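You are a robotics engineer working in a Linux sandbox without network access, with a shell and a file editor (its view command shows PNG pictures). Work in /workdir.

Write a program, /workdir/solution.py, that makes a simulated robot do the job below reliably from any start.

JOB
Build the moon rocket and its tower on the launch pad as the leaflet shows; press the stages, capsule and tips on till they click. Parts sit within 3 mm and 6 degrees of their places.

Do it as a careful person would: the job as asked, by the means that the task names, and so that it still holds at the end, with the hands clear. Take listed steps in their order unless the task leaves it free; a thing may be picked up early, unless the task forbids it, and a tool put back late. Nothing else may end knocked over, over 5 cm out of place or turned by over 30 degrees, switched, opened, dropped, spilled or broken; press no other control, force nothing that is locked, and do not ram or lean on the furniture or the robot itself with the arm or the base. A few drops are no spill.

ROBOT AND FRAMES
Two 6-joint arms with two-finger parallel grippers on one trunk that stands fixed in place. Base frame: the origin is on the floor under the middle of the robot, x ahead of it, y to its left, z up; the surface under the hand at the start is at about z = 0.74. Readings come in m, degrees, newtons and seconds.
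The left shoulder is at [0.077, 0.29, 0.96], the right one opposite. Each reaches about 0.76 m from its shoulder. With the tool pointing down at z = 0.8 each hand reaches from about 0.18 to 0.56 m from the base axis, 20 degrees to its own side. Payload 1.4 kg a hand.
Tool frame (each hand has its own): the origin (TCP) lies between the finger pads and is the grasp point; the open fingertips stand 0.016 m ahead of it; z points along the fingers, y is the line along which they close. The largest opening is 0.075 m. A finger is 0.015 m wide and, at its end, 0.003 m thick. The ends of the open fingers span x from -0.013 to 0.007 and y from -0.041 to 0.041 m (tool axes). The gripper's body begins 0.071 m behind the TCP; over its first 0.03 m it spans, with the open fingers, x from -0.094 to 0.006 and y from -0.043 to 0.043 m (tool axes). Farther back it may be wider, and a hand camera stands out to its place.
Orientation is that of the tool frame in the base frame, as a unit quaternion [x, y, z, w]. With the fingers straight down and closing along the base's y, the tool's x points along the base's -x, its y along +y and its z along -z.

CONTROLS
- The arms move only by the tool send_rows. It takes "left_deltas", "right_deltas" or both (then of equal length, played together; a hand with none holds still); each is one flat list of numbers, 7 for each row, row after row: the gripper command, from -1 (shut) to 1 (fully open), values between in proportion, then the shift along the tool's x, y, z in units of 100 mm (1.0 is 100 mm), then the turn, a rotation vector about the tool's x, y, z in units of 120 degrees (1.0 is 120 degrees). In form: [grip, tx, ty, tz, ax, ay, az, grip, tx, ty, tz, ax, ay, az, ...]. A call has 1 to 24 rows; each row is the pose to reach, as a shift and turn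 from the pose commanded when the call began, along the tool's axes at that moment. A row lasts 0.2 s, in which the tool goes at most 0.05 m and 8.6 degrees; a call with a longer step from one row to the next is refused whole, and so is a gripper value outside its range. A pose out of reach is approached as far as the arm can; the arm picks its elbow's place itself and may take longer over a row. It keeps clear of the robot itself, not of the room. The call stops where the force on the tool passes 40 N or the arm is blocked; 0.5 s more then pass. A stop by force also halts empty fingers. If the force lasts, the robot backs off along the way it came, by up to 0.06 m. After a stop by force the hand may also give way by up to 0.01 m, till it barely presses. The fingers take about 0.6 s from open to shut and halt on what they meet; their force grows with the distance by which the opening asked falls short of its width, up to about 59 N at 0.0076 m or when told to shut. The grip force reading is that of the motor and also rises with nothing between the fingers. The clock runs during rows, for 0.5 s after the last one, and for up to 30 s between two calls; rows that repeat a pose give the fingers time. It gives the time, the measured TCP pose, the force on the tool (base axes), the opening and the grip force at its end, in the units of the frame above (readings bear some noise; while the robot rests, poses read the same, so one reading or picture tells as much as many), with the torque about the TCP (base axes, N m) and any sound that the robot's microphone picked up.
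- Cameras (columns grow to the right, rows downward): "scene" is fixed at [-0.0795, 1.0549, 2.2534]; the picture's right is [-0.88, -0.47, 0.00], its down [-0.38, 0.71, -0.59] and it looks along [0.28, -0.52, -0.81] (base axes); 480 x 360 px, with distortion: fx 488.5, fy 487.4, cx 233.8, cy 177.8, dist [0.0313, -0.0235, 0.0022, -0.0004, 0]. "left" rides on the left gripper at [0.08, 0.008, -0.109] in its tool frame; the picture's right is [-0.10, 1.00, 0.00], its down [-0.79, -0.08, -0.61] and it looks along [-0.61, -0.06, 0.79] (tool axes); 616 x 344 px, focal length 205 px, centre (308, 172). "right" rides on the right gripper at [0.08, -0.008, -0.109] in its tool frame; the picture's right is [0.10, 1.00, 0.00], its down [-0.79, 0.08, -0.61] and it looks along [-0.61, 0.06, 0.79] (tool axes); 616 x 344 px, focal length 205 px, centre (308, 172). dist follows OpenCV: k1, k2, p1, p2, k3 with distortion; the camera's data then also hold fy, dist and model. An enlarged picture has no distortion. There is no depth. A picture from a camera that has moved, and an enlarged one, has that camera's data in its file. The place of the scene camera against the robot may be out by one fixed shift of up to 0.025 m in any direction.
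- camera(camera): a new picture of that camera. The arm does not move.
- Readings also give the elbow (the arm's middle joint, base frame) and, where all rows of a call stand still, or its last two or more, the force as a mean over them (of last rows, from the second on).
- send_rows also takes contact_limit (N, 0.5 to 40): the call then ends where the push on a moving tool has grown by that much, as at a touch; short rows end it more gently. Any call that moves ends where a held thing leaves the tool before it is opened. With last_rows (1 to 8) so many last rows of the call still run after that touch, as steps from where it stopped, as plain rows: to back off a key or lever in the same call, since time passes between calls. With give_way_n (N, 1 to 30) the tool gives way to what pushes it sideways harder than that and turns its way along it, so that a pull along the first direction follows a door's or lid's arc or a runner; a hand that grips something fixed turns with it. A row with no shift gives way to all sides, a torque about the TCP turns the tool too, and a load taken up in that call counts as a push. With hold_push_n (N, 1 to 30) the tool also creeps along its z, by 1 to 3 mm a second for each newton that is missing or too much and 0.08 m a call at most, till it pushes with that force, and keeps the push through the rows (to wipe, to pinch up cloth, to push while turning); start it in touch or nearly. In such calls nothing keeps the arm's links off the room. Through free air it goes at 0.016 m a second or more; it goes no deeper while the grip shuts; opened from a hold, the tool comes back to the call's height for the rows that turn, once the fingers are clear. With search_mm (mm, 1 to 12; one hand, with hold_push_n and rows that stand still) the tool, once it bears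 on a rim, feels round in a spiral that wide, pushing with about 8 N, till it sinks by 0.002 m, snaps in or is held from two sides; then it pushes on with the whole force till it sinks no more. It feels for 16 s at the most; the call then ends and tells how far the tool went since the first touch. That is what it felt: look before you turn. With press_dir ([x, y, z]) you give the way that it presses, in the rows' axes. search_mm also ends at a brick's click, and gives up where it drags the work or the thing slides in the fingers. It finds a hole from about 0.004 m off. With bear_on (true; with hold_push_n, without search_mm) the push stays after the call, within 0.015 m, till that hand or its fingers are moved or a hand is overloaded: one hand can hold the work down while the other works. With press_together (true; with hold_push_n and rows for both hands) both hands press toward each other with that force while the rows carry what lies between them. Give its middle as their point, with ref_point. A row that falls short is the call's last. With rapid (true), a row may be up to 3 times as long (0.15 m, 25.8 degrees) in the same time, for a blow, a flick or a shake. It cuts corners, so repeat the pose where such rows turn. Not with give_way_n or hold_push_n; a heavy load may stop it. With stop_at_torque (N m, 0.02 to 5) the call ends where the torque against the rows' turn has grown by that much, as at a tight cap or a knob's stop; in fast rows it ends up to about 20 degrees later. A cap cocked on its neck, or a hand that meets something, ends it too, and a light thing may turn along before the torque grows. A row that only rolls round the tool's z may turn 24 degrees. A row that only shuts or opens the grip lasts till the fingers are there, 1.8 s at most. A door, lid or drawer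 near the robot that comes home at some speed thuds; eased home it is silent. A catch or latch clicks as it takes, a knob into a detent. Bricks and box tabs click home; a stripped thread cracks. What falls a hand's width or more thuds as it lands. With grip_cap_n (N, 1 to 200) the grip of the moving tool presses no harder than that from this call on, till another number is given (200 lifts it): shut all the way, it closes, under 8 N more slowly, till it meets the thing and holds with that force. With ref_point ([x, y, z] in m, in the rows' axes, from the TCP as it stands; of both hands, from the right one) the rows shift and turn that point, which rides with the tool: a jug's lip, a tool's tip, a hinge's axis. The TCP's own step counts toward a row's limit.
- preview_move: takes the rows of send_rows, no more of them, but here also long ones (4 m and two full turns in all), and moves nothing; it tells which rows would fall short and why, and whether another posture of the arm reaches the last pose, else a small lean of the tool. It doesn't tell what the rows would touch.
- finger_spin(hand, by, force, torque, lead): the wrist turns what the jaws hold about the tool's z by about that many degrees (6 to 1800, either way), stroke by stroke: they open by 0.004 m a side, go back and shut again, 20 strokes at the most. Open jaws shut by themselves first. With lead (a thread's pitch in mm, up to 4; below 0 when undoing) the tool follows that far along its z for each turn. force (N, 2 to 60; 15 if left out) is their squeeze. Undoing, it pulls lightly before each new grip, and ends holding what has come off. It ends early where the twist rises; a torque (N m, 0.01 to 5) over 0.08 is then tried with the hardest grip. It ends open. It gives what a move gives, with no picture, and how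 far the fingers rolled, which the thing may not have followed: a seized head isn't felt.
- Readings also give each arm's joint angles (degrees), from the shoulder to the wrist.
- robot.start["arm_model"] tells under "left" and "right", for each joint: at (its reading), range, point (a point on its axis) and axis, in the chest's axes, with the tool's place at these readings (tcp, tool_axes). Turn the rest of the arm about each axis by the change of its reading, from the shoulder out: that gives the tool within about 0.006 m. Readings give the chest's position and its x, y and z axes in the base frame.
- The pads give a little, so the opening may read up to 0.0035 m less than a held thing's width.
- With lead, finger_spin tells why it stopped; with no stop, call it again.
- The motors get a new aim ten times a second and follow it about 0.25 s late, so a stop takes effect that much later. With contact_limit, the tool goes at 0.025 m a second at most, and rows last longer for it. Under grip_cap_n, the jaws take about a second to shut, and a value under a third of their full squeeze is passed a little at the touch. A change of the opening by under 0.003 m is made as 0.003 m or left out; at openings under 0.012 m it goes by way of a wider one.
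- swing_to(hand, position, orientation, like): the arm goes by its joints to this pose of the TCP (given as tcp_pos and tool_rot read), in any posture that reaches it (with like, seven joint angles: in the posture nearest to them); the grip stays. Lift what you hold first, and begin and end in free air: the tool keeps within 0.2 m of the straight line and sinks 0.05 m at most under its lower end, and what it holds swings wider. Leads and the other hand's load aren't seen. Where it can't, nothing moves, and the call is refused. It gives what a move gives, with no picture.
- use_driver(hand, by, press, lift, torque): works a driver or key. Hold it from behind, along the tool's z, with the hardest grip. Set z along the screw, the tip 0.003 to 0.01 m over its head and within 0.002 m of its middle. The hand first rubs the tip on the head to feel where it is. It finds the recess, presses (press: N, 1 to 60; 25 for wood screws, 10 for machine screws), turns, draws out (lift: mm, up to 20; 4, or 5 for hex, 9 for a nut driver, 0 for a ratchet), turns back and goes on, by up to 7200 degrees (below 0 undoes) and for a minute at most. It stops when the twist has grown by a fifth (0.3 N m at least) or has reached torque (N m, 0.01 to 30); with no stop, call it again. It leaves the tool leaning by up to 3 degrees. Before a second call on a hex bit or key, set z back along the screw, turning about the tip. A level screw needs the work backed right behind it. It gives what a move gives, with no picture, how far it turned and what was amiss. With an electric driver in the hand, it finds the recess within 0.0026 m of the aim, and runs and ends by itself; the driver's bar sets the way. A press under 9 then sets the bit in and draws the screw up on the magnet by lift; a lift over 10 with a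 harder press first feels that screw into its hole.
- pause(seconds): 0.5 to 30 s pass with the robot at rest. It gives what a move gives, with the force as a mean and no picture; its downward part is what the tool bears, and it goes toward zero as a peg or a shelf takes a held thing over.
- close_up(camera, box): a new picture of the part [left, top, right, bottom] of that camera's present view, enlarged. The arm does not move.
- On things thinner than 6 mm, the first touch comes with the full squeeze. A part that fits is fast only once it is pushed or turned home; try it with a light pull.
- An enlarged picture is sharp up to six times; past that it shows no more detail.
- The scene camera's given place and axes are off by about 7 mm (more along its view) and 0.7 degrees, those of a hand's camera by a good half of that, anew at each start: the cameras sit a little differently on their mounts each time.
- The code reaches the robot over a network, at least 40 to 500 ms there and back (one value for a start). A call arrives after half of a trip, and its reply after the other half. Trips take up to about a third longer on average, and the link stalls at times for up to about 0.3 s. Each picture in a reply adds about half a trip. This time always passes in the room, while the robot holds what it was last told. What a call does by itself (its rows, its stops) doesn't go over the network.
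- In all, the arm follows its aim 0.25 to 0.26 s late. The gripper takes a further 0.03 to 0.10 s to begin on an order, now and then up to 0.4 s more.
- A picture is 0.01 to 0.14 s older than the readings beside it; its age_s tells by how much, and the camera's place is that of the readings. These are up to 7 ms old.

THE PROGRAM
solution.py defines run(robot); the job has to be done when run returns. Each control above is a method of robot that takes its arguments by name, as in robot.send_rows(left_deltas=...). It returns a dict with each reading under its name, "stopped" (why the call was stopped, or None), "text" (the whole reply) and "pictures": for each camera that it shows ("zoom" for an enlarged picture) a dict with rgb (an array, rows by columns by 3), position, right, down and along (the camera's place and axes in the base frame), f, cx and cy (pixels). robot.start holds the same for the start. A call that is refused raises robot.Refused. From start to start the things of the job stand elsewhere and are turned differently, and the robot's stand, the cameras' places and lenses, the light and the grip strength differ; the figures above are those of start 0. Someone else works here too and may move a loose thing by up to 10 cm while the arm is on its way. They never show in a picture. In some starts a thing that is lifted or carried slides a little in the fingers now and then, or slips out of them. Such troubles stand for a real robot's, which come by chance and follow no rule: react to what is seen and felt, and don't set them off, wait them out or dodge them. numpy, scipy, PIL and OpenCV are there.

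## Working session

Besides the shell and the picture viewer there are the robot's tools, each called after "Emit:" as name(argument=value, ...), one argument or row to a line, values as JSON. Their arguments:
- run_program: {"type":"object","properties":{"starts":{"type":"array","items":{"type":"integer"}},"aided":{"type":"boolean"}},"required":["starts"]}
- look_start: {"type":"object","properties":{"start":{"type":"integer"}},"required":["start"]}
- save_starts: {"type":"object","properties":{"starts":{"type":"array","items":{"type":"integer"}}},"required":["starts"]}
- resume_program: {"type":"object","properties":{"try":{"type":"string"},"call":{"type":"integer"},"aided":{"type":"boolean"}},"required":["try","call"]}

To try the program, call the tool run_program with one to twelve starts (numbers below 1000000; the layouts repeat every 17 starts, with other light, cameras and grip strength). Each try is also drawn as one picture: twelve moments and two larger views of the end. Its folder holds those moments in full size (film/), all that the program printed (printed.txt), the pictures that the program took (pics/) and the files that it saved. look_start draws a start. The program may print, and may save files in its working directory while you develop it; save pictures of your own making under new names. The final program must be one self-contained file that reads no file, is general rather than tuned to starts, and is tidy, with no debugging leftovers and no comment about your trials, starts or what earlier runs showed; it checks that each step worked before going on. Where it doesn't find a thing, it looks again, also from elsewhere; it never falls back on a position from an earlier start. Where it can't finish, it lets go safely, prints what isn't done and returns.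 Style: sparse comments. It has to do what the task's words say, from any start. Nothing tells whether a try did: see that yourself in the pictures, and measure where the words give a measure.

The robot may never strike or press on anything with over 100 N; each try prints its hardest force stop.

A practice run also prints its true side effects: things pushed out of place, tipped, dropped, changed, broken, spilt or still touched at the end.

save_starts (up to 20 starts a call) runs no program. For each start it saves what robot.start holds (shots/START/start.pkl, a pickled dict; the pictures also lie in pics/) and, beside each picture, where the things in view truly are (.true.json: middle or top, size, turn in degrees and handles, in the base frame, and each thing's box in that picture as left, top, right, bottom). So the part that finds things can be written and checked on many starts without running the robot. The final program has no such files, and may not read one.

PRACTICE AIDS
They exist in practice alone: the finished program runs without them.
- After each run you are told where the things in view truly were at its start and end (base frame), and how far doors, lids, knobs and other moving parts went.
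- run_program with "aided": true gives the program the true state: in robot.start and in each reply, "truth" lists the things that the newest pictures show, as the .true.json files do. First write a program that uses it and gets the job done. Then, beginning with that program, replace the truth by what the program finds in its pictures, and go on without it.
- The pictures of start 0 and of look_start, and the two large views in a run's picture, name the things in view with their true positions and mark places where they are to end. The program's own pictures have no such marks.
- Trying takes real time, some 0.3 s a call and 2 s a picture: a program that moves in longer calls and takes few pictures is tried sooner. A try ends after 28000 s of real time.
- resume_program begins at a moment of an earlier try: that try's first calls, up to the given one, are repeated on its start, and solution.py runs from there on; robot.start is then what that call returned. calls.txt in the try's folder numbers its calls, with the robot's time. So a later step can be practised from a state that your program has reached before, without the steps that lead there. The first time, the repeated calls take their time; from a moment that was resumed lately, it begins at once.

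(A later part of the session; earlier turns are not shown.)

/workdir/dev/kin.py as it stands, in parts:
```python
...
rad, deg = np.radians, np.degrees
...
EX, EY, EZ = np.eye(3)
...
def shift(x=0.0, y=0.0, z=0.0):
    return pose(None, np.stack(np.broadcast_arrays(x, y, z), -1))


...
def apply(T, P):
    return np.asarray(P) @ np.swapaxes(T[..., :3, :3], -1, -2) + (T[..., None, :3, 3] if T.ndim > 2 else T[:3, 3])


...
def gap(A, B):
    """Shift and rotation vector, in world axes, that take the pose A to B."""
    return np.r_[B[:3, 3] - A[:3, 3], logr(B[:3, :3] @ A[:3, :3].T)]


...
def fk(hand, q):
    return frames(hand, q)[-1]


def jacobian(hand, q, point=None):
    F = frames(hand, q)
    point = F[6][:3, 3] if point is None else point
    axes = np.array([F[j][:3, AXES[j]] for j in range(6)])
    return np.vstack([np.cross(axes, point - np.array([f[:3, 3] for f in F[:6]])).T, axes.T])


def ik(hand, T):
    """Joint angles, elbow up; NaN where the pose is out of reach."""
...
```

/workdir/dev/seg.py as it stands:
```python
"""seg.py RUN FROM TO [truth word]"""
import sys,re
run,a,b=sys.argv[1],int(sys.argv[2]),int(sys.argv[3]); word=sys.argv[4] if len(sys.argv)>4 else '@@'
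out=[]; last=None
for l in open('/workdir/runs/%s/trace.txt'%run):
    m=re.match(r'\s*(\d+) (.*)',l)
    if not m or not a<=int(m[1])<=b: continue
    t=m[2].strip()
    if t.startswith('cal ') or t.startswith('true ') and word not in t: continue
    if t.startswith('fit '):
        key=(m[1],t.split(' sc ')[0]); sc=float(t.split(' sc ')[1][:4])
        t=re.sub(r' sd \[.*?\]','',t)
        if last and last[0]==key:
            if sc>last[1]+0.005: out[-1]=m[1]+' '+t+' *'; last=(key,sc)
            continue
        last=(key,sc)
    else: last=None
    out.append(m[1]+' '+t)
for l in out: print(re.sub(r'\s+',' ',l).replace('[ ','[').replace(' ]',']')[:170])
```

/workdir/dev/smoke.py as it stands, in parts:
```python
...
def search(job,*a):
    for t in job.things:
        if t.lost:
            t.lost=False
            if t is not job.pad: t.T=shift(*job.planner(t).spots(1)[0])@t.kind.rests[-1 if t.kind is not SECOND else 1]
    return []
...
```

```bash
cd /workdir/dev; sed -n 1,200p kin.py | grep -n "Q_M\|def leeway" -A1 | head -30; cat > t41.py <<'E'
from job import *
for hand,q,F in (('left',[-26,43,47,66,0,88],24),('left',[-19,41,52,65,-3,-99],24),('right',[39,46,44,40,1,6],27)):
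    q=rad(q); T=fk(hand,q)@shift(z=0.05); q2=ik(hand,T); J=jacobian(hand,q2,apply(T,0.016*EZ)); d=(-EZ*F)@J[:3]/STIFFNESS
    print(deg(q2).round(),deg(q2+d).round(),(gap(T,fk(hand,q2+d))[:3]*1000).round(),fk(hand,q2+d)[:3,3].round(3))
E
python3 t41.py; python3 seg.py 039_start51 764 784 | grep 'go \|push\|!!' | cut -c1-120;  python3 seg.py 034_start56 570 583 | grep 'go \|push\|!!\|line' | cut -c1-120; python3 seg.py 037_start43 1036 1048 | grep 'go \|push\|!!\|line' | cut -c1-120
```

```text
81:Q_MIN, Q_MAX = rad([-148, -88, 16, -88, -88, -118]), rad([148, 118, 175, 88, 88, 118])
82-AXES = (2, 1, 1, 1, 0, 2)
--
127:    return np.nan_to_num(np.minimum(q - Q_MIN, Q_MAX - q), nan=-1).min(-1)
128-
--
146:def leeway(hand, q):
147-    """How far the posture is from the ends of the joints and from the trunk, as an angle."""
[-26.  48.  50.  59.   0.  88.] [-26.  57.  56.  72.   5.  86.] [ -93.   28. -125.] [0.491 0.121 0.823]
[-19.  45.  55.  58.  -3. -99.] [-19.  55.  61.  71.  -7. -97.] [ -90.   43. -122.] [0.486 0.132 0.816]
772 push err [2.3 -0.2 -0.5 -0.1 -0.4 -0.2] F [1.3 0.3 4.8] w 20.2 [-0. -0. -4.]
773 push err [1. 0.5 -2.1 0. -0.4 -0.1] F [1.9 -1.1 8.4] w 20.2 [-0. -0. -10.]
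774 push err [0.1 1.1 -3.2 0.2 -0.1 -0.1] F [-1.1 -0.7 10.7] w 20.2 [-0. -0. -16.]
775 push err [-0.5 1.5 -5.9 0.3 0.1 -0.1] F [-2.6 0.1 14.] w 20.2 [-0. -0. -20.]
776 push err [-0.5 1.7 -6.1 0.4 0.1 -0.3] F [-0.9 -0.5 19.2] w 20.2 [-0. -0. -24.]
777 push err [-1.1 1.9 -8.8 0.5 0.4 -0.2] F [-1.6 -0.3 20.2] w 20.2 [-0. -0. -27.]
778 push err [-0.7 2.4 -10.1 0.8 0.5 -0.2] F [-1.2 -0.9 23.3] w 20.2 [-0. -0. -30.]
779 push err [-0.4 2.9 -15.8 1.2 1.2 -0.5] F [-1.9 -0.9 24.5] w 20.2 [-0. -0. -33.]
780 !! None ['heard: snap']
780 push err [-1.1 2.8 -16.6 1.3 1.4 -0.5] F [-1.7 -1.5 28.3] w 20.2 [-0. -0. -36.]
781 push err [2.1 1.3 -1.3 0.4 -0.7 -0.2] F [-0.2 0.2 4.4] w 20.2 [-0. -0. -3.]
782 push err [2.9 0.6 2.2 0.1 -1. -0.] F [-2.6 0.3 -1.5] w 25.2 [0. 0. 2.]
784 go left [-43. 53. 72. 15. -1. -2.]
570 push err [-0.4 -1. -4. -0.3 0.3 -0.1] F [-0.4 0.9 -0.9] w 14.4 [0. 0. 2.]
571 line err [-1.7 -1. -1. 0.1 -0.1 -0.1] F [0.5 -0.2 -1.] w 14.4
572 go left [49. -21. 115. 50. -1. -0.]
573 go right [4. 29. 131. -27. -2. -4.]
577 line err [-1.5 0.7 -1.2 0.1 0.4 0.] F [-1.6 -0.2 0.2] w 38.1
580 line err [-1. 0.3 -0.5 -0. -0.1 0.] F [-1.5 0.3 1.6] w 38.1
581 line err [0.8 -0.4 -0.2 0.1 0.1 -0.1] F [-0.6 0.1 0.5] w 38.1
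583 line err [0.4 -1.2 0.8 0.1 0. -0.2] F [1.6 0.2 -3.4] w 24.0
1036 line err [-0.7 -0.3 -7.1 -0.5 0.6 -0.1] F [-0.6 -1.1 0.3] w 33.7
1037 line err [1.5 0.5 1.7 0.4 -0.3 0.1] F [-0.9 -0.3 -0.4] w 33.7
1040 line err [0.2 -0.3 1.3 0.2 -0.1 -0.3] F [2.2 1.3 0.2] w 33.7
1041 line err [0.3 -0.6 -0.6 -0. -0. 0.] F [2.7 3.8 2.] w 33.7
1042 line err [0.8 0.6 4.7 0.3 -0.3 0.] F [2.4 2. 1.3] w 33.7
1043 push err [-2.6 -2.8 1.8 -0.3 0.4 -0.] F [-1.2 -1.4 -0.1] w 33.7 [0. 0. -2.5]
1044 push err [-0.2 -0.3 -0.9 -0. 0.1 -0.] F [3.6 2.8 4.9] w 33.7 [-0. -0. -5.]
1045 push err [-0.8 -0.9 -3.7 -0.2 0.4 -0.1] F [0.8 1.7 10.2] w 33.7 [-0. -0. -10.]
1046 !! stopped in row 4 (right hand): the arm was blocked; the commanded pose is now the measured one ['stopped in row 
1048 push err [1.1 1.2 1.6 0.6 -0.2 -0.2] F [-0.2 -0.3 -0.2] w 33.7 [-0. -0. -14.]
numpy/linalg/_linalg.py:2431: RuntimeWarning: invalid value encountered in det
  r = _umath_linalg.det(a, signature=signature)
Traceback (most recent call last):
  File "/workdir/dev/t41.py", line 4, in <module>
    print(deg(q2).round(),deg(q2+d).round(),(gap(T,fk(hand,q2+d))[:3]*1000).round(),fk(hand,q2+d)[:3,3].round(3))
                                             ~~~^^^^^^^^^^^^^^^^^
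  File "/workdir/dev/kin.py", line 61, in gap
    return np.r_[B[:3, 3] - A[:3, 3], logr(B[:3, :3] @ A[:3, :3].T)]
                                      ~~~~^^^^^^^^^^^^^^^^^^^^^^^^^
  File "/workdir/dev/kin.py", line 20, in logr
    return Rot.from_matrix(R).as_rotvec()
           ~~~~~~~~~~~~~~~^^^
  File "scipy/spatial/transform/_rotation.pyx", line 1159, in scipy.spatial.transform._rotation.Rotation.from_matrix
numpy.linalg.LinAlgError: SVD did not converge
```

```bash
cd /workdir/dev; cat find.py; sed -n 150,241p shapes.py
```

```text
from room import *

LEVELS = np.array([3, 12, 24, 42, 75, 115]) * MM
CELL = 0.003
AGREES = {GREY: np.float32([0, -0.8, 1, 0.7, 0.2, 0.2]), DARK: np.float32([0, -0.7, 0.8, 1, 0.2, 0.2]),
          RED: np.float32([0, -1, 0.2, 0.2, 1, 0.3]), GOLD: np.float32([0, -1, 0.1, 0.1, 0.1, 1])}


class Kind:
    """A sort of part. fold: how many turns about its axis look alike (0: all); tilts: how it can rest."""

    def __init__(self, name, shape, colour, fold, tilts):
        self.name, self.shape, self.colour, self.fold = name, shape.done(), colour, fold
        shape.colour, self.need = colour, 0.28 + 0.3 * np.exp(-shape.radius / 0.03)
        self.rests = []
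        for tilt in tilts:
            T = turn(1, rad(tilt)) @ shift(*-shape.middle)
            self.rests.append(shift(z=-apply(T, shape.points)[:, 2].min()) @ T)
        P = lattice((-shape.radius - 0.01,) * 2, (shape.radius + 0.01,) * 2, 0.002)
        P = np.concatenate([P.reshape(-1, 3) + EZ * z for z in LEVELS])
        rng = np.random.default_rng(0)
        self.patterns = []
        for rest in self.rests:
            d = shape.distance(apply(inv(rest), P))
            column = d.reshape(len(LEVELS), -1)
            above = np.minimum.accumulate(column[::-1])[::-1].ravel()
            self.patterns.append([rng.permutation(P[m])[:70] for m in (d < -0.0005, (above > 0.003) & (d < 0.007))])
        P = rng.uniform(shape.low, shape.high, (4000, 3))
        self.core = P[shape.distance(P) < -0.001][:200]
        P, skin = np.vstack([shape.points, shape.edges[:, :3], self.core]), []
        apart = norm(P - shape.middle, axis=1)
        for _ in range(70):
            skin.append(P[np.argmax(apart)])
            apart = np.minimum(apart, norm(P - skin[-1], axis=1))
        self.skin = np.array(skin)

    def resting(self, T, room):
        """The pose, laid flat on the floor unless the part is near the mat's edge."""
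        middle = apply(T, self.shape.middle)
        inset = room.inset(apply(T, self.shape.points))
        rest = min(self.rests, key=lambda rest: abs(np.arccos(rest[2, 2]) - np.arccos(T[2, 2].clip(-1, 1))))
        raised = apply(T, self.shape.points)[:, 2].min() > MAT_Z + 0.008
        if raised or inset.min() < 0 < inset.max() or abs(np.arccos(rest[2, 2]) - np.arccos(T[2, 2].clip(-1, 1))) > rad(7):
            return shift(z=max(0, np.max(room.floor(apply(T, self.skin), -0.003) - apply(T, self.skin)[:, 2]))) @ T
        along = T[:2, 0 if rest[2, 2] > 0.99 else 2]
        flat = shift(*middle[:2], room.floor(middle)) @ turn(2, np.arctan2(along[1], along[0])) @ rest
        return flat if rest[2, 2] > 0.99 or not self.fold or abs(T[2, 1]) < 0.12 else T

    def yaws(self, rest):
        upright = rest[2, 2] > 0.99
        span = 2 * np.pi / (self.fold if upright and self.fold else 1)
        step = min(0.35, 0.007 / self.shape.radius)
        return np.zeros(1) if upright and not self.fold else np.linspace(0, span, int(span / step) + 1, endpoint=False)


PAD = Kind('launch pad', pad_shape(), GREY, 1, [0])
TOWER = Kind('launch tower', tower_shape(), RED, 4, [0, 90])
BOOSTER = Kind('booster pair', booster_shape(), GREY, 2, [0, 90])
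FIRST = Kind('first stage', first_shape(), GREY, 0, [0, 90])
YOKE = Kind('yoke', yoke_shape(), GREY, 2, [0])
SECOND = Kind('second stage', second_shape(), GREY, 0, [0, 98, 112])
TAIL = Kind('tail unit', tail_shape(), DARK, 2, [0, 90])
FIN = Kind('fin', fin_shape(), RED, 1, [0])
CAPSULE = Kind('capsule', capsule_shape(), GOLD, 0, [0, 122])
TIP = Kind('booster tip', tip_shape(), RED, 0, [0, 101])
SPIKE = Kind('spike', spike_shape(), DARK, 0, [0, 90])
STANDS = {FIN: FIN_STAND, TOWER: TOWER_STAND}
KIT = [PAD, TOWER, BOOSTER, BOOSTER, FIRST, YOKE, SECOND, TAIL, FIN, FIN, CAPSULE, TIP, TIP, TIP, TIP, SPIKE]


def views_of(P, views, count=4):
    """The pictures that show most of the points largest, from so many camera places."""
    ranked = []
    for v in views:
        seen = v.sample(np.ones((v.h, v.w), bool), P)
        for shape, T, _ in v.near if seen.any() else ():
            seen &= ~shape.hides(apply(inv(T), P), apply(inv(T), v.T[:3, 3]))
        ranked.append((seen.mean() * v.f / norm(P.mean(0) - v.T[:3, 3]), seen, v))
    ranked.sort(key=lambda r: -r[0])
    shown, out = {}, []
    for size, seen, v in ranked:
        place = tuple(np.round(v.T[:3, 3], 3))
        if size > 0.2 * ranked[0][0] and (seen & ~shown.get(place, np.False_)).mean() > 0.2 and (place in shown or len(shown) < count):
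            shown[place] = seen | shown.get(place, False)
            out.append(v)
    return out


class EdgeMap:
    """Edge strength by direction round a point, at about a millimetre a pixel."""

    def __init__(self, view, point, radius):
        self.view, self.centre, self.half = view, view.project(point), int(radius / MM * 1.2) + 4
        self.zoom = view.f * MM / max(0.03, (point - view.T[:3, 3]) @ view.T[:3, 2])
        M = np.c_[np.eye(2) * self.zoom, self.centre - self.half * self.zoom]
        image = cv2.warpAffine(view.blurred(max(1, 1.2 * self.zoom)), M, (2 * self.half + 1,) * 2,
                               flags=cv2.INTER_LINEAR | cv2.WARP_INVERSE_MAP, borderMode=cv2.BORDER_REPLICATE)
        grad = np.stack(np.gradient(np.log(image + 18), axis=(0, 1))[::-1], -1)
        grad = grad * 2 - 1.2 * grad.mean(2, keepdims=True)
        z = ((grad[..., 0] + 1j * grad[..., 1]) ** 2).mean(2)
        power = np.abs(z) / (np.abs(z) + 0.05 ** 2)
        self.maps = []
        for k in range(8):
            m = cv2.dilate(np.float32(power * np.maximum(0, np.cos(np.angle(z) - k * np.pi / 4)) ** 2), np.ones((2, 2)))
            self.maps.append(cv2.GaussianBlur(m, (0, 0), 0.8) - 0.6 * cv2.blur(m, (15, 15)))
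        self.maps = np.array(self.maps)

    def match(self, shape, T, steps, others):
        """Summed edge strength under the outline for each shift of the pose, and the number of points."""
        P, D = visible_outline(shape, T, self.view, others, 50)
        W, middle = apply(T, P), apply(T, shape.middle)
        uv = self.view.project(W)
        along = self.view.project(W + 1e-4 * D @ T[:3, :3].T) - uv
        k = np.rint(np.arctan2(along[:, 0], -along[:, 1]) / (np.pi / 8)).astype(int) % 8
        at = (uv - self.centre + (self.view.project(middle + steps) - self.view.project(middle))[:, None]) / self.zoom
        u, v = np.moveaxis(np.rint(at + self.half).astype(int).clip(0, 2 * self.half), -1, 0)
        return self.maps[k, v, u].sum(1), len(P)


def slide(shape, poses, views, steps, others=()):
    """Each pose at the shift that lays it best on the edges, best first."""
    middles = np.array([apply(T, shape.middle) for T in poses])
    radius = shape.radius + norm(steps, axis=1).max() + norm(middles - middles.mean(0), axis=1).max()
    maps, out = [EdgeMap(v, middles.mean(0), radius) for v in views], []
    for T in poses:
        sums, counts = zip(*[m.match(shape, T, steps, others) for m in maps])
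        score = sum(sums) / (sum(counts) + 20)
        out.append((score.max(), shift(*steps[np.argmax(score)]) @ T))
    return [T for _, T in sorted(out, key=lambda o: -o[0])]


def overlap(kind, T, others):
    return max([(shape.distance(apply(inv(To) @ T, kind.core)) < -0.001).mean() for shape, To in others] + [0])


class Search:
    """Finds parts in a patch of the table: colours voted into cells propose poses, and edges settle them."""

    def __init__(self, room, views, low, high, known=(), level=None):
        self.room, self.views, self.known, self.level = room, views, list(known), level
        self.ground = lattice(np.maximum(low, room.table[0]), np.minimum(high, room.high + (0.13, 0.2)), CELL)
        self.ground[..., 2] = level or room.floor(self.ground)

    def screens(self):
        return [(shape, T, -0.0012) for shape, T in self.known]

    def label(self, view):
        """Up on the pad or the rocket, their own grey counts as the ground."""
        if not self.level:
            return self.room.labels(view, self.known)
        labels = self.room.labels(view, [(shape, T) for shape, T in self.known if shape.colour != GREY])
        light, grey = view.blurred(2).max(2), labels == GREY
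        usual = view.sample(light * grey, self.ground)
        labels[grey & (np.abs(light / np.median(np.r_[usual[usual > 0], 150]) - 1) < 0.15)] = GROUND
        return labels

    def vote(self):
        self.labels = {id(v): self.label(v) for v in self.views}
        self.votes = np.zeros((6, len(LEVELS)) + self.ground.shape[:2], np.float32)
        cells = np.ones(self.ground.shape[:2], bool)
        for level, z in enumerate(LEVELS):
            seen = np.array([v.sample(self.labels[id(v)], self.ground[cells] + EZ * z) for v in self.views])
            self.votes[:, level, cells] = [(seen == label).sum(0) for label in range(6)]
            if level == 0:
                cells = cv2.dilate(np.uint8(self.votes[2:, 0].sum(0) > self.votes[GROUND, 0]), np.ones((9, 9))) > 0
                self.votes[GROUND, 1:, ~cells] = 1

    def proposals(self, kind, count):
        seen, ground = self.votes[1:].sum(0), self.votes[GROUND] + 0.3 * self.votes[DARK]
        inside = (np.tensordot(AGREES[kind.colour], self.votes, 1) + 0.1) / (seen + 0.6)
        outside = (np.minimum(seen, 1.5 * ground) + 0.3) / (seen + 0.6)
        likely = cv2.dilate(np.uint8(inside[:2].max(0) > 0.35), np.ones((11, 11) if kind.shape.holes else (3, 3))) > 0
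        for shape, T in self.known:
            near = likely & (norm(self.ground - apply(T, shape.middle), axis=-1) < shape.radius + 0.02)
            likely[near] = shape.distance(apply(inv(T), self.ground[near] + EZ * 0.01)) > 0.004
        rim = int(kind.shape.radius / CELL) + 6
        maps = [np.pad(m, ((0, 0), (rim, rim), (rim, rim)), constant_values=c) for m, c in ((inside, 0), (outside, 0.6))]
        i, j = np.nonzero(likely)
        flat, found = np.ravel_multi_index((0 * i, i + rim, j + rim), maps[0].shape), []
        for rest, pattern in zip(kind.rests, kind.patterns):
            for yaw in kind.yaws(rest):
                cells, score = np.arange(len(flat)), 0
                for values, P, weight in zip(maps, pattern, (1, 0.8)):
                    u, v = np.rint(apply(turn(2, yaw), P)[:, :2] / CELL).astype(int).T
                    steps = (np.searchsorted(LEVELS, P[:, 2]) * values.shape[1] + u) * values.shape[2] + v
                    mean = values.ravel()[flat[cells, None] + steps].mean(1)
                    cells, score = cells[mean > 0.1], (score + weight * mean)[mean > 0.1]
                found += [(score[k], self.ground[i[cells[k]], j[cells[k]]], yaw, rest) for k in np.argsort(-score)[:150]]
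        found.sort(key=lambda f: -f[0])
        places, alive, spots = np.array([f[1] for f in found]), np.ones(len(found), bool), []
        while alive.any() and len(spots) < count:
            apart = norm(places - places[np.argmax(alive)], axis=1)
            poses = {}
            for _, at, yaw, rest in (found[k] for k in np.nonzero(apart < 0.008 + 0.3 * kind.shape.radius)[0]):
                poses.setdefault((id(rest), yaw), (at, yaw, rest))
            alive &= apart > 0.01 + 0.3 * kind.shape.radius
            spots.append([shift(*at) @ turn(2, yaw) @ rest for k, (at, yaw, rest) in enumerate(poses.values()) if k < 20 or yaw == 0])
        return spots

    def judge(self, kind, T, views):
        fit = fit_pose(kind.shape, T, views, (0.004, 0.004, 0.003, 0.12, 0.12, 0.2), 0.005, self.screens(), 200)
        seen = np.concatenate([v.sample(self.labels[id(v)], apply(fit.T, kind.core)) for v in views])
        colour = AGREES[kind.colour][seen].clip(0).sum() / max((seen != NONE).sum(), 30)
        middle, lowest = apply(fit.T, kind.shape.middle), apply(fit.T, kind.shape.points)[:, 2].min()
        sound = (self.level or TABLE_Z) - 0.005 < lowest < (self.level or self.room.floor(middle, 0.03)) + 0.006
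        sound &= overlap(kind, fit.T, self.known) < 0.1
        fit.margin = fit.score * min(1, colour / 0.55) * min(1, fit.count / 60) * sound - kind.need
        return fit

    def astride(self, kind, T):
        """The pose on the other level and tipped over the mat's edge, where that is near."""
        middle = apply(T, kind.shape.middle)
        if abs(self.room.inset(middle)) > 0.8 * kind.shape.radius or kind is PAD or self.level:
            return []
        out = unit([self.room.inset(middle - 1e-4 * e) - self.room.inset(middle) for e in np.eye(3)])
        foot = np.r_[middle[:2], self.room.floor(middle)]
        tipped = [pose(rotv(np.cross(EZ, out) * k * 0.004 / kind.shape.radius), (*foot[:2], TABLE_Z + 0.005)) for k in (1.5, 3)]
        return [P @ shift(*-foot) @ T for P in (*tipped, shift(*foot[:2], MAT_Z + TABLE_Z - foot[2]))]

    def settle(self, kind, poses):
        views = views_of(apply(poses[0], kind.core[:60]), self.views)
        if not views:
            return None
        steps = lattice((-0.009,) * 2, (0.01,) * 2, 0.0015).reshape(-1, 3)
        poses = slide(kind.shape, poses, views, steps, self.screens())
        poses = poses[:3] + list({round(T[2, 2], 2): T for T in poses[:2:-1]}.values())
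        poses = slide(kind.shape, poses + [P for T in poses for P in self.astride(kind, T)], views, steps, self.screens())
        best = max((self.judge(kind, T, views) for T in poses[:3]), key=lambda f: f.margin)
        middle = shift(*apply(best.T, kind.shape.middle))
        again = middle @ turn(2, [0, np.pi] if best.T[2, 2] < 0.9 else [0]) @ inv(middle) @ best.T
        return max(best, *(self.judge(kind, T, views) for T in again), key=lambda f: f.margin)

    def find(self, kinds):
        """Poses for as many of the kinds as can be found; the surest are taken first."""
        missing, found = list(kinds), []
        for sure, enough, count in ((0.2, 0.2, 2), (0.2, 0.15, 5), (0.15, 0, 10)):
            if missing:
                self.vote()
            for kind in dict.fromkeys(missing):
                fits = []
                for poses in self.proposals(kind, count + 2 * (missing.count(kind) - 1)):
                    if kind in missing and overlap(kind, poses[0], self.known) < 0.3:
                        fits += filter(None, [self.settle(kind, poses)])
                        self.accept(kind, fits, sure, missing, found)
                self.accept(kind, fits, enough, missing, found)
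        return found

    def accept(self, kind, fits, margin, missing, found):
        for fit in sorted(fits, key=lambda f: -f.margin):
            if kind in missing and fit.margin > margin and overlap(kind, fit.T, self.known) < 0.1:
                missing.remove(kind)
                found.append((kind, fit))
                self.known.append((kind.shape, fit.T))
        keep = keep[~other.hides(apply(inv(To), W[keep]), apply(inv(To), eye), *slack)]
    keep = keep[np.linspace(0, len(keep) - 1, min(len(keep), most)).astype(int)]
    return P[keep], D[keep]


def edge_profiles(view, uv, n, reach):
    """Contrast and brightness along each normal, within reach pixels either way; also the samples' places and step."""
    step = max(1.0, reach / 7)
    image = view.blurred(step)
    k = np.arange(-int(np.ceil(reach / step)) - 2, int(np.ceil(reach / step)) + 3) * step
    at = (uv[:, None] + n[:, None] * k[:, None]).astype(np.float32)
    side = (n[:, None, ::-1] * (1, -1) * 1.3 * step).astype(np.float32)
    v = sum(cv2.remap(image, at + s * side, None, cv2.INTER_LINEAR, borderMode=cv2.BORDER_REPLICATE) for s in (-1, 0, 1)) / 3
    level = cv2.blur(v, (7, 1), borderType=cv2.BORDER_REPLICATE)[:, 1:-1] + 18
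    g = (v[:, 2:] - v[:, :-2]) / level
    mean = g.mean(2)
    return np.sqrt(mean ** 2 + 3 * ((g - mean[..., None]) ** 2).sum(2)), level.mean(2), k[1:-1], step


def find_edges(view, uv, n, reach):
    """Offsets and strengths of the three best edges on each normal."""
    g, level, k, step = edge_profiles(view, uv, n, reach)
    # Blur draws an edge toward its dark side; weighting by brightness draws it back.
    slope = g * level ** 1.5
    a, b, c = slope[:, :-2], slope[:, 1:-1], slope[:, 2:]
    peak = np.where((b >= a) & (b > c), g[:, 1:-1], 0)
    offset = k[1:-1] + step * 0.5 * (a - c) / np.minimum(a - 2 * b + c, -1e-6)
    best = np.argsort(-peak, axis=1)[:, :3]
    peak, offset = np.take_along_axis(peak, best, 1), np.take_along_axis(offset, best, 1)
    power = peak ** 2 / (peak ** 2 + 0.07 ** 2) * np.sqrt(peak / (peak.max(1, keepdims=True) + 1e-6))
    return np.where(peak > 0, offset, 0), power


def edge_rows(shape, T, view, P, D):
    W = apply(T, P)
    uv = view.project(W)
    tangent = view.project(W + 1e-4 * D @ T[:3, :3].T) - uv
    n = unit(tangent)[:, ::-1] * (1, -1)
    Pc = apply(inv(view.T), W)
    g = np.c_[n, -(n * Pc[:, :2]).sum(1) / Pc[:, 2]] * (view.f / Pc[:, 2:]) @ view.T[:3, :3].T
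    seen = np.clip(norm(tangent, axis=1) / 1e-4 * Pc[:, 2] / view.f, 0, 1)
    return uv, n, np.c_[g, np.cross(W - apply(T, shape.middle), g)], seen


class Fit:
    def __init__(self, T, score, count, cov):
        self.T, self.score, self.count, self.cov = T, score, count, cov


def fit_pose(shape, T, views, spread=(0.01,) * 3 + (0.2,) * 3, reach=0.005, others=(), most=300, axes=None, fine=2.5):
    """Moves the shape till its outline lies on the pictures' edges. spread: how far the first guess may be out."""
    T0, centre = T, shape.middle
    A = np.kron(np.eye(2), np.eye(3) if axes is None else axes)
    prior = A @ np.diag(np.asarray(spread, float) ** -2) @ A.T
    scale = [v.f / norm(apply(T, centre) - v.T[:3, 3]) for v in views]
    steps = max(1, int(np.ceil(np.log(max(reach * max(scale) / fine, 1.01)) / np.log(1.7))))
    H, hit, count = prior, 0.0, 0.0
    for it in range(steps + 2):
        if it in (0, 2, steps):
            samples = [visible_outline(shape, T, v, others, most if it >= steps else most // 2) for v in views]
        J, offset, power, width, seen = [], [], [], [], []
        for v, (P, D), s in zip(views, samples, scale):
            if len(P) > 5:
                px = max(fine, reach * s / 1.7 ** it) if it < steps else fine
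                uv, n, rows, w = edge_rows(shape, T, v, P, D)
                o, p = find_edges(v, uv, n, px)
                J.append(rows), offset.append(o), power.append(p), width.append(np.full(len(P), px)), seen.append(w)
        if not J:
            return Fit(T0, 0.0, 0, np.linalg.inv(prior))
        J, offset, power, width, seen = map(np.concatenate, (J, offset, power, width, seen))
        back = gap(T @ shift(*centre), T0 @ shift(*centre))
        x = np.zeros(6)
        for narrow in (0.6, 0.4, 0.28, 0.22):
            sigma = width * narrow
            like = power * np.exp(-0.5 * ((offset - (J @ x)[:, None]) / sigma[:, None]) ** 2)
            total = like.sum(1)
            w = seen * total / (total + 0.15) / (sigma ** 2 + 0.5) / 6
            H = prior + (J.T * w) @ J
            x = np.linalg.solve(H, prior @ back + J.T @ (w * (like * offset).sum(1) / (total + 1e-9)))
        T = moved(T @ shift(*centre), x) @ shift(*-centre)
        hit = (power * np.exp(-0.5 * ((offset - (J @ x)[:, None]) / 0.8) ** 2)).max(1) @ seen
        count = seen.sum()
    return Fit(T, hit / max(count, 1), count, np.linalg.inv(H))


def fit_round(shape, T, enough, steps, *args):
    """The best fit from the pose and, as long as none scores enough, from shifted ones."""
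    best = fit_pose(shape, T, *args)
    for step in steps:
        if best.score < enough:
            best = max(best, fit_pose(shape, shift(*step) @ T, *args), key=lambda fit: fit.score)
    return best
```

```bash
cd /workdir/dev; python3 seg.py 039_start38 812 905 tower | grep -v 'check_hold\|push err\|line err' | cut -c1-130 | head -70; cat ed.py
```

```text
812 true launch tower [75.7 47.8 104. 3. 0.]
813 true launch tower [77.5 49.2 99. 3. 0.]
814 LOWER launch tower False [-0.2 0.4 9.8 0.3 -0.3 -0.1]
815 true launch tower [78.4 49.4 113. 3. 1.]
818 fit sight_host launch pad sc 0.60 n 306 d [0.3 -1. -0.2 -0.1 0.1 -0.1] true [6.5 0.7 -2.2] y-12.0 t0
819 true launch tower [77.3 50.2 110. 3. 1.]
820 true launch tower [77.3 50.2 99. 3. 0.]
821 LOWER launch tower False [-0.6 -0.3 9.8 0.2 -0.2 0.1]
822 true launch tower [77.3 50.2 112. 3. 1.]
825 fit sight_host launch pad sc 0.60 n 307 d [-0.1 -0.5 -0.1 -0. 0.1 -0.1] true [6.9 0.1 -2.3] y-12.0 t0
826 true launch tower [76.1 45.8 102. 3. 0.]
827 LOWER launch tower False [0.2 0.6 12.5 0.2 -0.2 0.2]
828 true launch tower [76.9 47. 112. 3. 0.]
831 fit sight_host launch pad sc 0.59 n 295 d [-0.1 -1. -0.2 -0.1 0.1 -0.1] true [6.9 0.7 -2.2] y-12.0 t0
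832 true launch tower [77.7 48.2 108. 3. 0.]
833 true launch tower [76.5 49. 100. 3. 0.]
834 LOWER launch tower False [-0.3 1.2 10. 0.4 -0.2 0.1]
835 true launch tower [79.4 49.6 111. 3. 1.]
838 fit sight_host launch pad sc 0.60 n 309 d [0.8 -0.8 -0.1 -0. 0. -0.1] true [6. 0.5 -2.3] y-12.0 t0
839 true launch tower [78.4 54.5 106. 3. 1.]
840 true launch tower [76.6 53.1 101. 3. 0.]
841 LOWER launch tower False [0.4 1.2 11. 0.4 -0.3 -0.1]
842 true launch tower [76.1 50.9 112. 3. 1.]
845 fit sight_host launch pad sc 0.58 n 308 d [0.1 -0.7 -0.1 -0. 0.1 -0.1] true [6.7 0.4 -2.2] y-12.0 t0
846 true launch tower [76.8 42.9 104. 2. 0.]
847 true launch tower [77.5 44.1 101. 2. 0.]
848 LOWER launch tower False [-0.3 1.5 11.3 0.7 0. 0.1]
849 true launch tower [78.7 43.3 112. 2. 0.]
852 fit sight_host launch pad sc 0.60 n 288 d [-0.1 -0.5 -0.1 -0. 0.1 -0.1] true [6.9 0.1 -2.2] y-12.0 t0
853 true launch tower [77.6 53.3 107. 2. 1.]
854 true launch tower [76.6 53.1 101. 2. 0.]
855 LOWER launch tower False [0.4 0.8 12.5 0.4 -0.3 0.1]
856 true launch tower [78.8 52.5 112. 2. 0.]
859 fit sight_host launch pad sc 0.60 n 310 d [0.4 -0.6 -0.1 -0.1 0.1 -0.1] true [6.4 0.3 -2.3] y-12.0 t0
860 true launch tower [74.7 47.6 105. 2. 0.]
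861 true launch tower [78.1 46.2 101. 1. 0.]
862 LOWER launch tower False [0.7 -0. 10.8 0. -0.4 -0.1]
863 true launch tower [76.1 45.8 112. 2. 0.]
866 fit sight_host launch pad sc 0.59 n 289 d [-0. -0.9 -0.2 -0.1 0.1 -0.1] true [6.8 0.6 -2.2] y-12.0 t0
867 true launch tower [77.1 46. 107. 2. 0.]
868 true launch tower [78.1 46.2 101. 2. 0.]
869 LOWER launch tower False [-0.2 0.5 11.9 0.2 -0.3 0.1]
870 true launch tower [79.3 45.5 113. 2. 0.]
873 fit sight_host launch pad sc 0.60 n 298 d [-0. -1.2 -0.2 -0.1 0.1 -0.1] true [6.8 0.9 -2.2] y-12.0 t0
874 true launch tower [76.6 53.1 107. 2. 1.]
875 true launch tower [75.7 52.9 100. 1. 1.]
876 LOWER launch tower False [-0.7 -2.3 10.3 -0.3 0.2 -0.2]
877 true launch tower [77.1 51.1 112. 1. 0.]
877 SETBACK the launch tower does not go on
878 true launch tower [76.1 50.9 131. 1. 0.]
878 set_down
879 go right [-9. 20. 94. 56. -31. -75.]
885 grip 35.4 -> 35.5 f 0.1
886 PLAN t1454 cpu114 launch tower [451.6 -289.7 748.] right cost 3.2 w22 tilt -30->-30 seat H[-6.4 0. 124.]
887 go right [-10. 20. 95. 54. -32. -74.]
890 fit measure launch tower sc 0.93 n 174 d [-0.4 -0. -0.8 -0.2 0.1 0.9] true [8.8 -1.3 0.8] y-21.0 t0
893 fit measure launch tower sc 0.92 n 176 d [0.3 0. 0.3 -0.5 0.1 -0.1] true [8.5 -1.3 0.5] y-21.0 t0
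896 settle err [0.4 -0.2 1. -0. -0.1 -0.1] F [2.6 -0.3 -0.4] w 42.5
897 grip 0.0 -> 21.4 f 21.4
901 seat
902 true launch tower [75.5 48.8 131. 2. 1.]
902 go right [35. 55. 34. 65. -22. -39.]
905 fit sight_pad group sc 0.56 n 297 d [0.4 -0.1 -0.1 -0. 0. -0.1]
905 settle err [-1.3 0.8 3.1 0. -0.6 0.6] F [-2.5 -1.6 -1.1] w 21.4
def sub(p,pairs):
    s=open(p).read()
    for a,b in pairs:
        assert s.count(a)==1,(p,a,s.count(a)); s=s.replace(a,b)
    open(p,'w').write(s)
```

```bash
cd /workdir/dev; cat > t42.py <<'E'
import re,glob,collections
tot=collections.defaultdict(list)
for f in sorted(glob.glob('/workdir/runs/03[3-9]*/trace.txt')):
    y=None; out=[]; n=0
    for l in open(f):
        if 'true launch tower' in l: v=l.split('[')[1].split(']')[0].split(); y=(float(v[0]),float(v[1]),(float(v[3])+45)%90-45)
        m=re.search(r'LOWER (.*) (True|False)',l)
        if m:
            n+=1
            if m[1]=='launch tower' and y: out.append('%.1f,%.1f,%.0f%s'%(y[0]-78,y[1]-50,y[2],m[2][0]))
            if m[2]=='True': tot[m[1]].append(n); n=0
    if out: print(f[14:-10],' '.join(out[:8]),len(out))
for k,v in tot.items(): print(k,len(v),sorted(collections.Counter(v).items()))
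E
python3 t42.py; python3 seg.py 039_start38 785 812 tower | cut -c1-140
```

```text
034_start52 5.0,3.0,1F 1.0,0.0,1F 2.0,3.0,1F -3.0,-1.0,1F 2.0,-2.0,1F -2.0,0.0,2F -3.0,-4.0,2F -1.0,1.0,2F 16
034_start56 -0.8,1.8,-1T 1
034_start57 0.8,0.3,-1T 1
034_start58 0.2,-1.6,1T 1
035_start1 -1.0,-3.0,1T -1.0,-4.0,1T 0.0,-4.0,1T 2.0,-5.0,1F 0.0,-4.0,1T -1.0,-4.0,1T 0.0,-4.0,1T 1.0,-3.0,0T 15
035_start11 0.1,0.4,-1T -2.8,-0.7,-1F -1.9,0.3,-1F -2.9,0.3,-1F 0.1,0.4,-1T -1.8,-0.7,-1F -4.9,0.3,-1F -2.9,0.3,-1F 22
035_start13 0.6,-0.7,1T -2.4,-0.4,1F -0.4,-0.6,1T -4.5,-1.2,0F 1.7,0.2,1T 0.7,0.3,0T 0.6,-0.7,1T -0.3,0.4,-1T 14
037_start29 0.6,-1.1,0T 1
037_start30 0.7,0.3,0T 1
037_start31 0.0,-1.0,-1T 1
037_start43 -0.1,1.0,0T 1
039_start32 -0.4,-0.8,-1T 1
039_start33 -0.1,0.2,0T 1
039_start38 -0.5,-0.8,3F -0.7,0.2,3F -1.9,-4.2,3F -1.5,-1.0,3F -1.4,3.1,3F -0.5,-5.9,2F -1.4,3.1,2F 0.1,-3.8,1F 11
039_start42 -0.6,1.1,1T 1
039_start51 0.7,0.3,0T 1
tail unit 18 [(1, 18)]
fin 36 [(1, 33), (2, 2), (21, 1)]
booster pair 35 [(1, 33), (11, 2)]
first stage 17 [(1, 17)]
yoke 17 [(1, 16), (4, 1)]
booster tip 75 [(1, 74), (2, 1)]
second stage 15 [(1, 14), (2, 1)]
capsule 15 [(1, 15)]
spike 14 [(1, 14)]
launch tower 47 [(1, 38), (2, 5), (4, 1), (10, 1), (11, 1), (15, 1)]
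785 line err [0.4 -0. 1.8 0.1 -0.8 0.3] F [-0.2 0.3 -0.8] w 28.2
787 fit confirm spike sc 0.88 n 59 d [1. -0.1 0.6 -0.2 -0.1 0.] true [7.8 -0.4 -0.2] y-112.0 t0
787 DONE spike True
787 PLAN t1313 cpu111 launch tower [560.3 -185.1 748.] right cost 1.9 w22 tilt -30->-30 seat H[-6.4 0. 124.]
788 go right [14. 30. 82. 35. 4. 14.]
791 fit measure launch tower sc 0.93 n 152 d [1.3 0. -0.8 -0. 0.3 -0.3] true [7.3 2. 0.8] y-90.0 t0
792 line err [0.7 -0.2 0.9 -0.3 -0.3 0.1] F [-1.3 -0.7 -0.1] w 42.2
794 fit measure launch tower sc 0.95 n 154 d [0.3 -0. 0.1 -0. 0.1 0.1] true [7.1 2.1 0.7] y-90.0 t0
795 line err [1.7 1.2 2.1 0.1 -0.4 0.2] F [-1.7 0.2 -0.1] w 42.2
796 line err [1.2 1. 2.9 0.4 -0.4 -0.1] F [-0.3 -0.3 0.3] w 42.2
797 line err [-0.2 0.5 0.1 -0. 0.1 0.1] F [0. -0.5 0.1] w 42.2
797 settle err [-0.2 0.5 0.1 -0. 0.1 0.1] F [0. -0.5 0.1] w 42.2
798 grip 0.0 -> 21.4 f 21.5
799 line err [-0.8 0.2 -2.2 -0.1 0.8 -0.] F [-0.9 -0.3 -1.5] w 21.4
800 line err [-0.1 0.5 -0.8 -0.2 0. 0.1] F [0.1 0. -0.1] w 21.4
802 fit check_hold launch tower sc 0.92 n 103 d [-0.1 0.9 -0.2 -0.3 -0.3 -1.8] true [6.4 1.9 0.6] y-90.0 t1
802 seat
803 true launch tower [74.7 47.6 129. 3. 1.]
803 go right [35. 55. 37. 64. -22. -40.]
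806 fit check_hold launch tower sc 0.93 n 93 d [-0. 0.3 -0.3 -0.2 -0.1 -0.1] true [5.3 -1.9 0.6] y-9.0 t1
807 fit sight_pad group sc 0.56 n 295 d [2.3 0.4 1.5 -0.1 -0.1 -0.1]
807 settle err [-2.3 0.3 0.5 -0.1 -0.4 0.5] F [-2.4 -1.4 -0.9] w 21.4
808 true launch tower [75.5 48.8 110. 3. 0.]
808 line err [-0.9 0.1 -0.5 -0.2 0.2 0.2] F [2.5 1.9 0.1] w 21.4
811 fit check_hold launch tower sc 0.87 n 160 d [-0.1 0. -0.2 -0. -0.1 0.4] true [5.3 -1.4 -0.1] y-9.0 t0
811 fit sight_host launch pad sc 0.61 n 299 d [0.7 -0.4 -0. -0. 0.1 -0.1] true [6.1 0.1 -2.3] y-12.0 t0
812 true launch tower [75.7 47.8 104. 3. 0.]
812 line err [-1.6 -0.8 -0.9 -0.3 0.3 0.2] F [0.8 0.8 0.1] w 21.4
```

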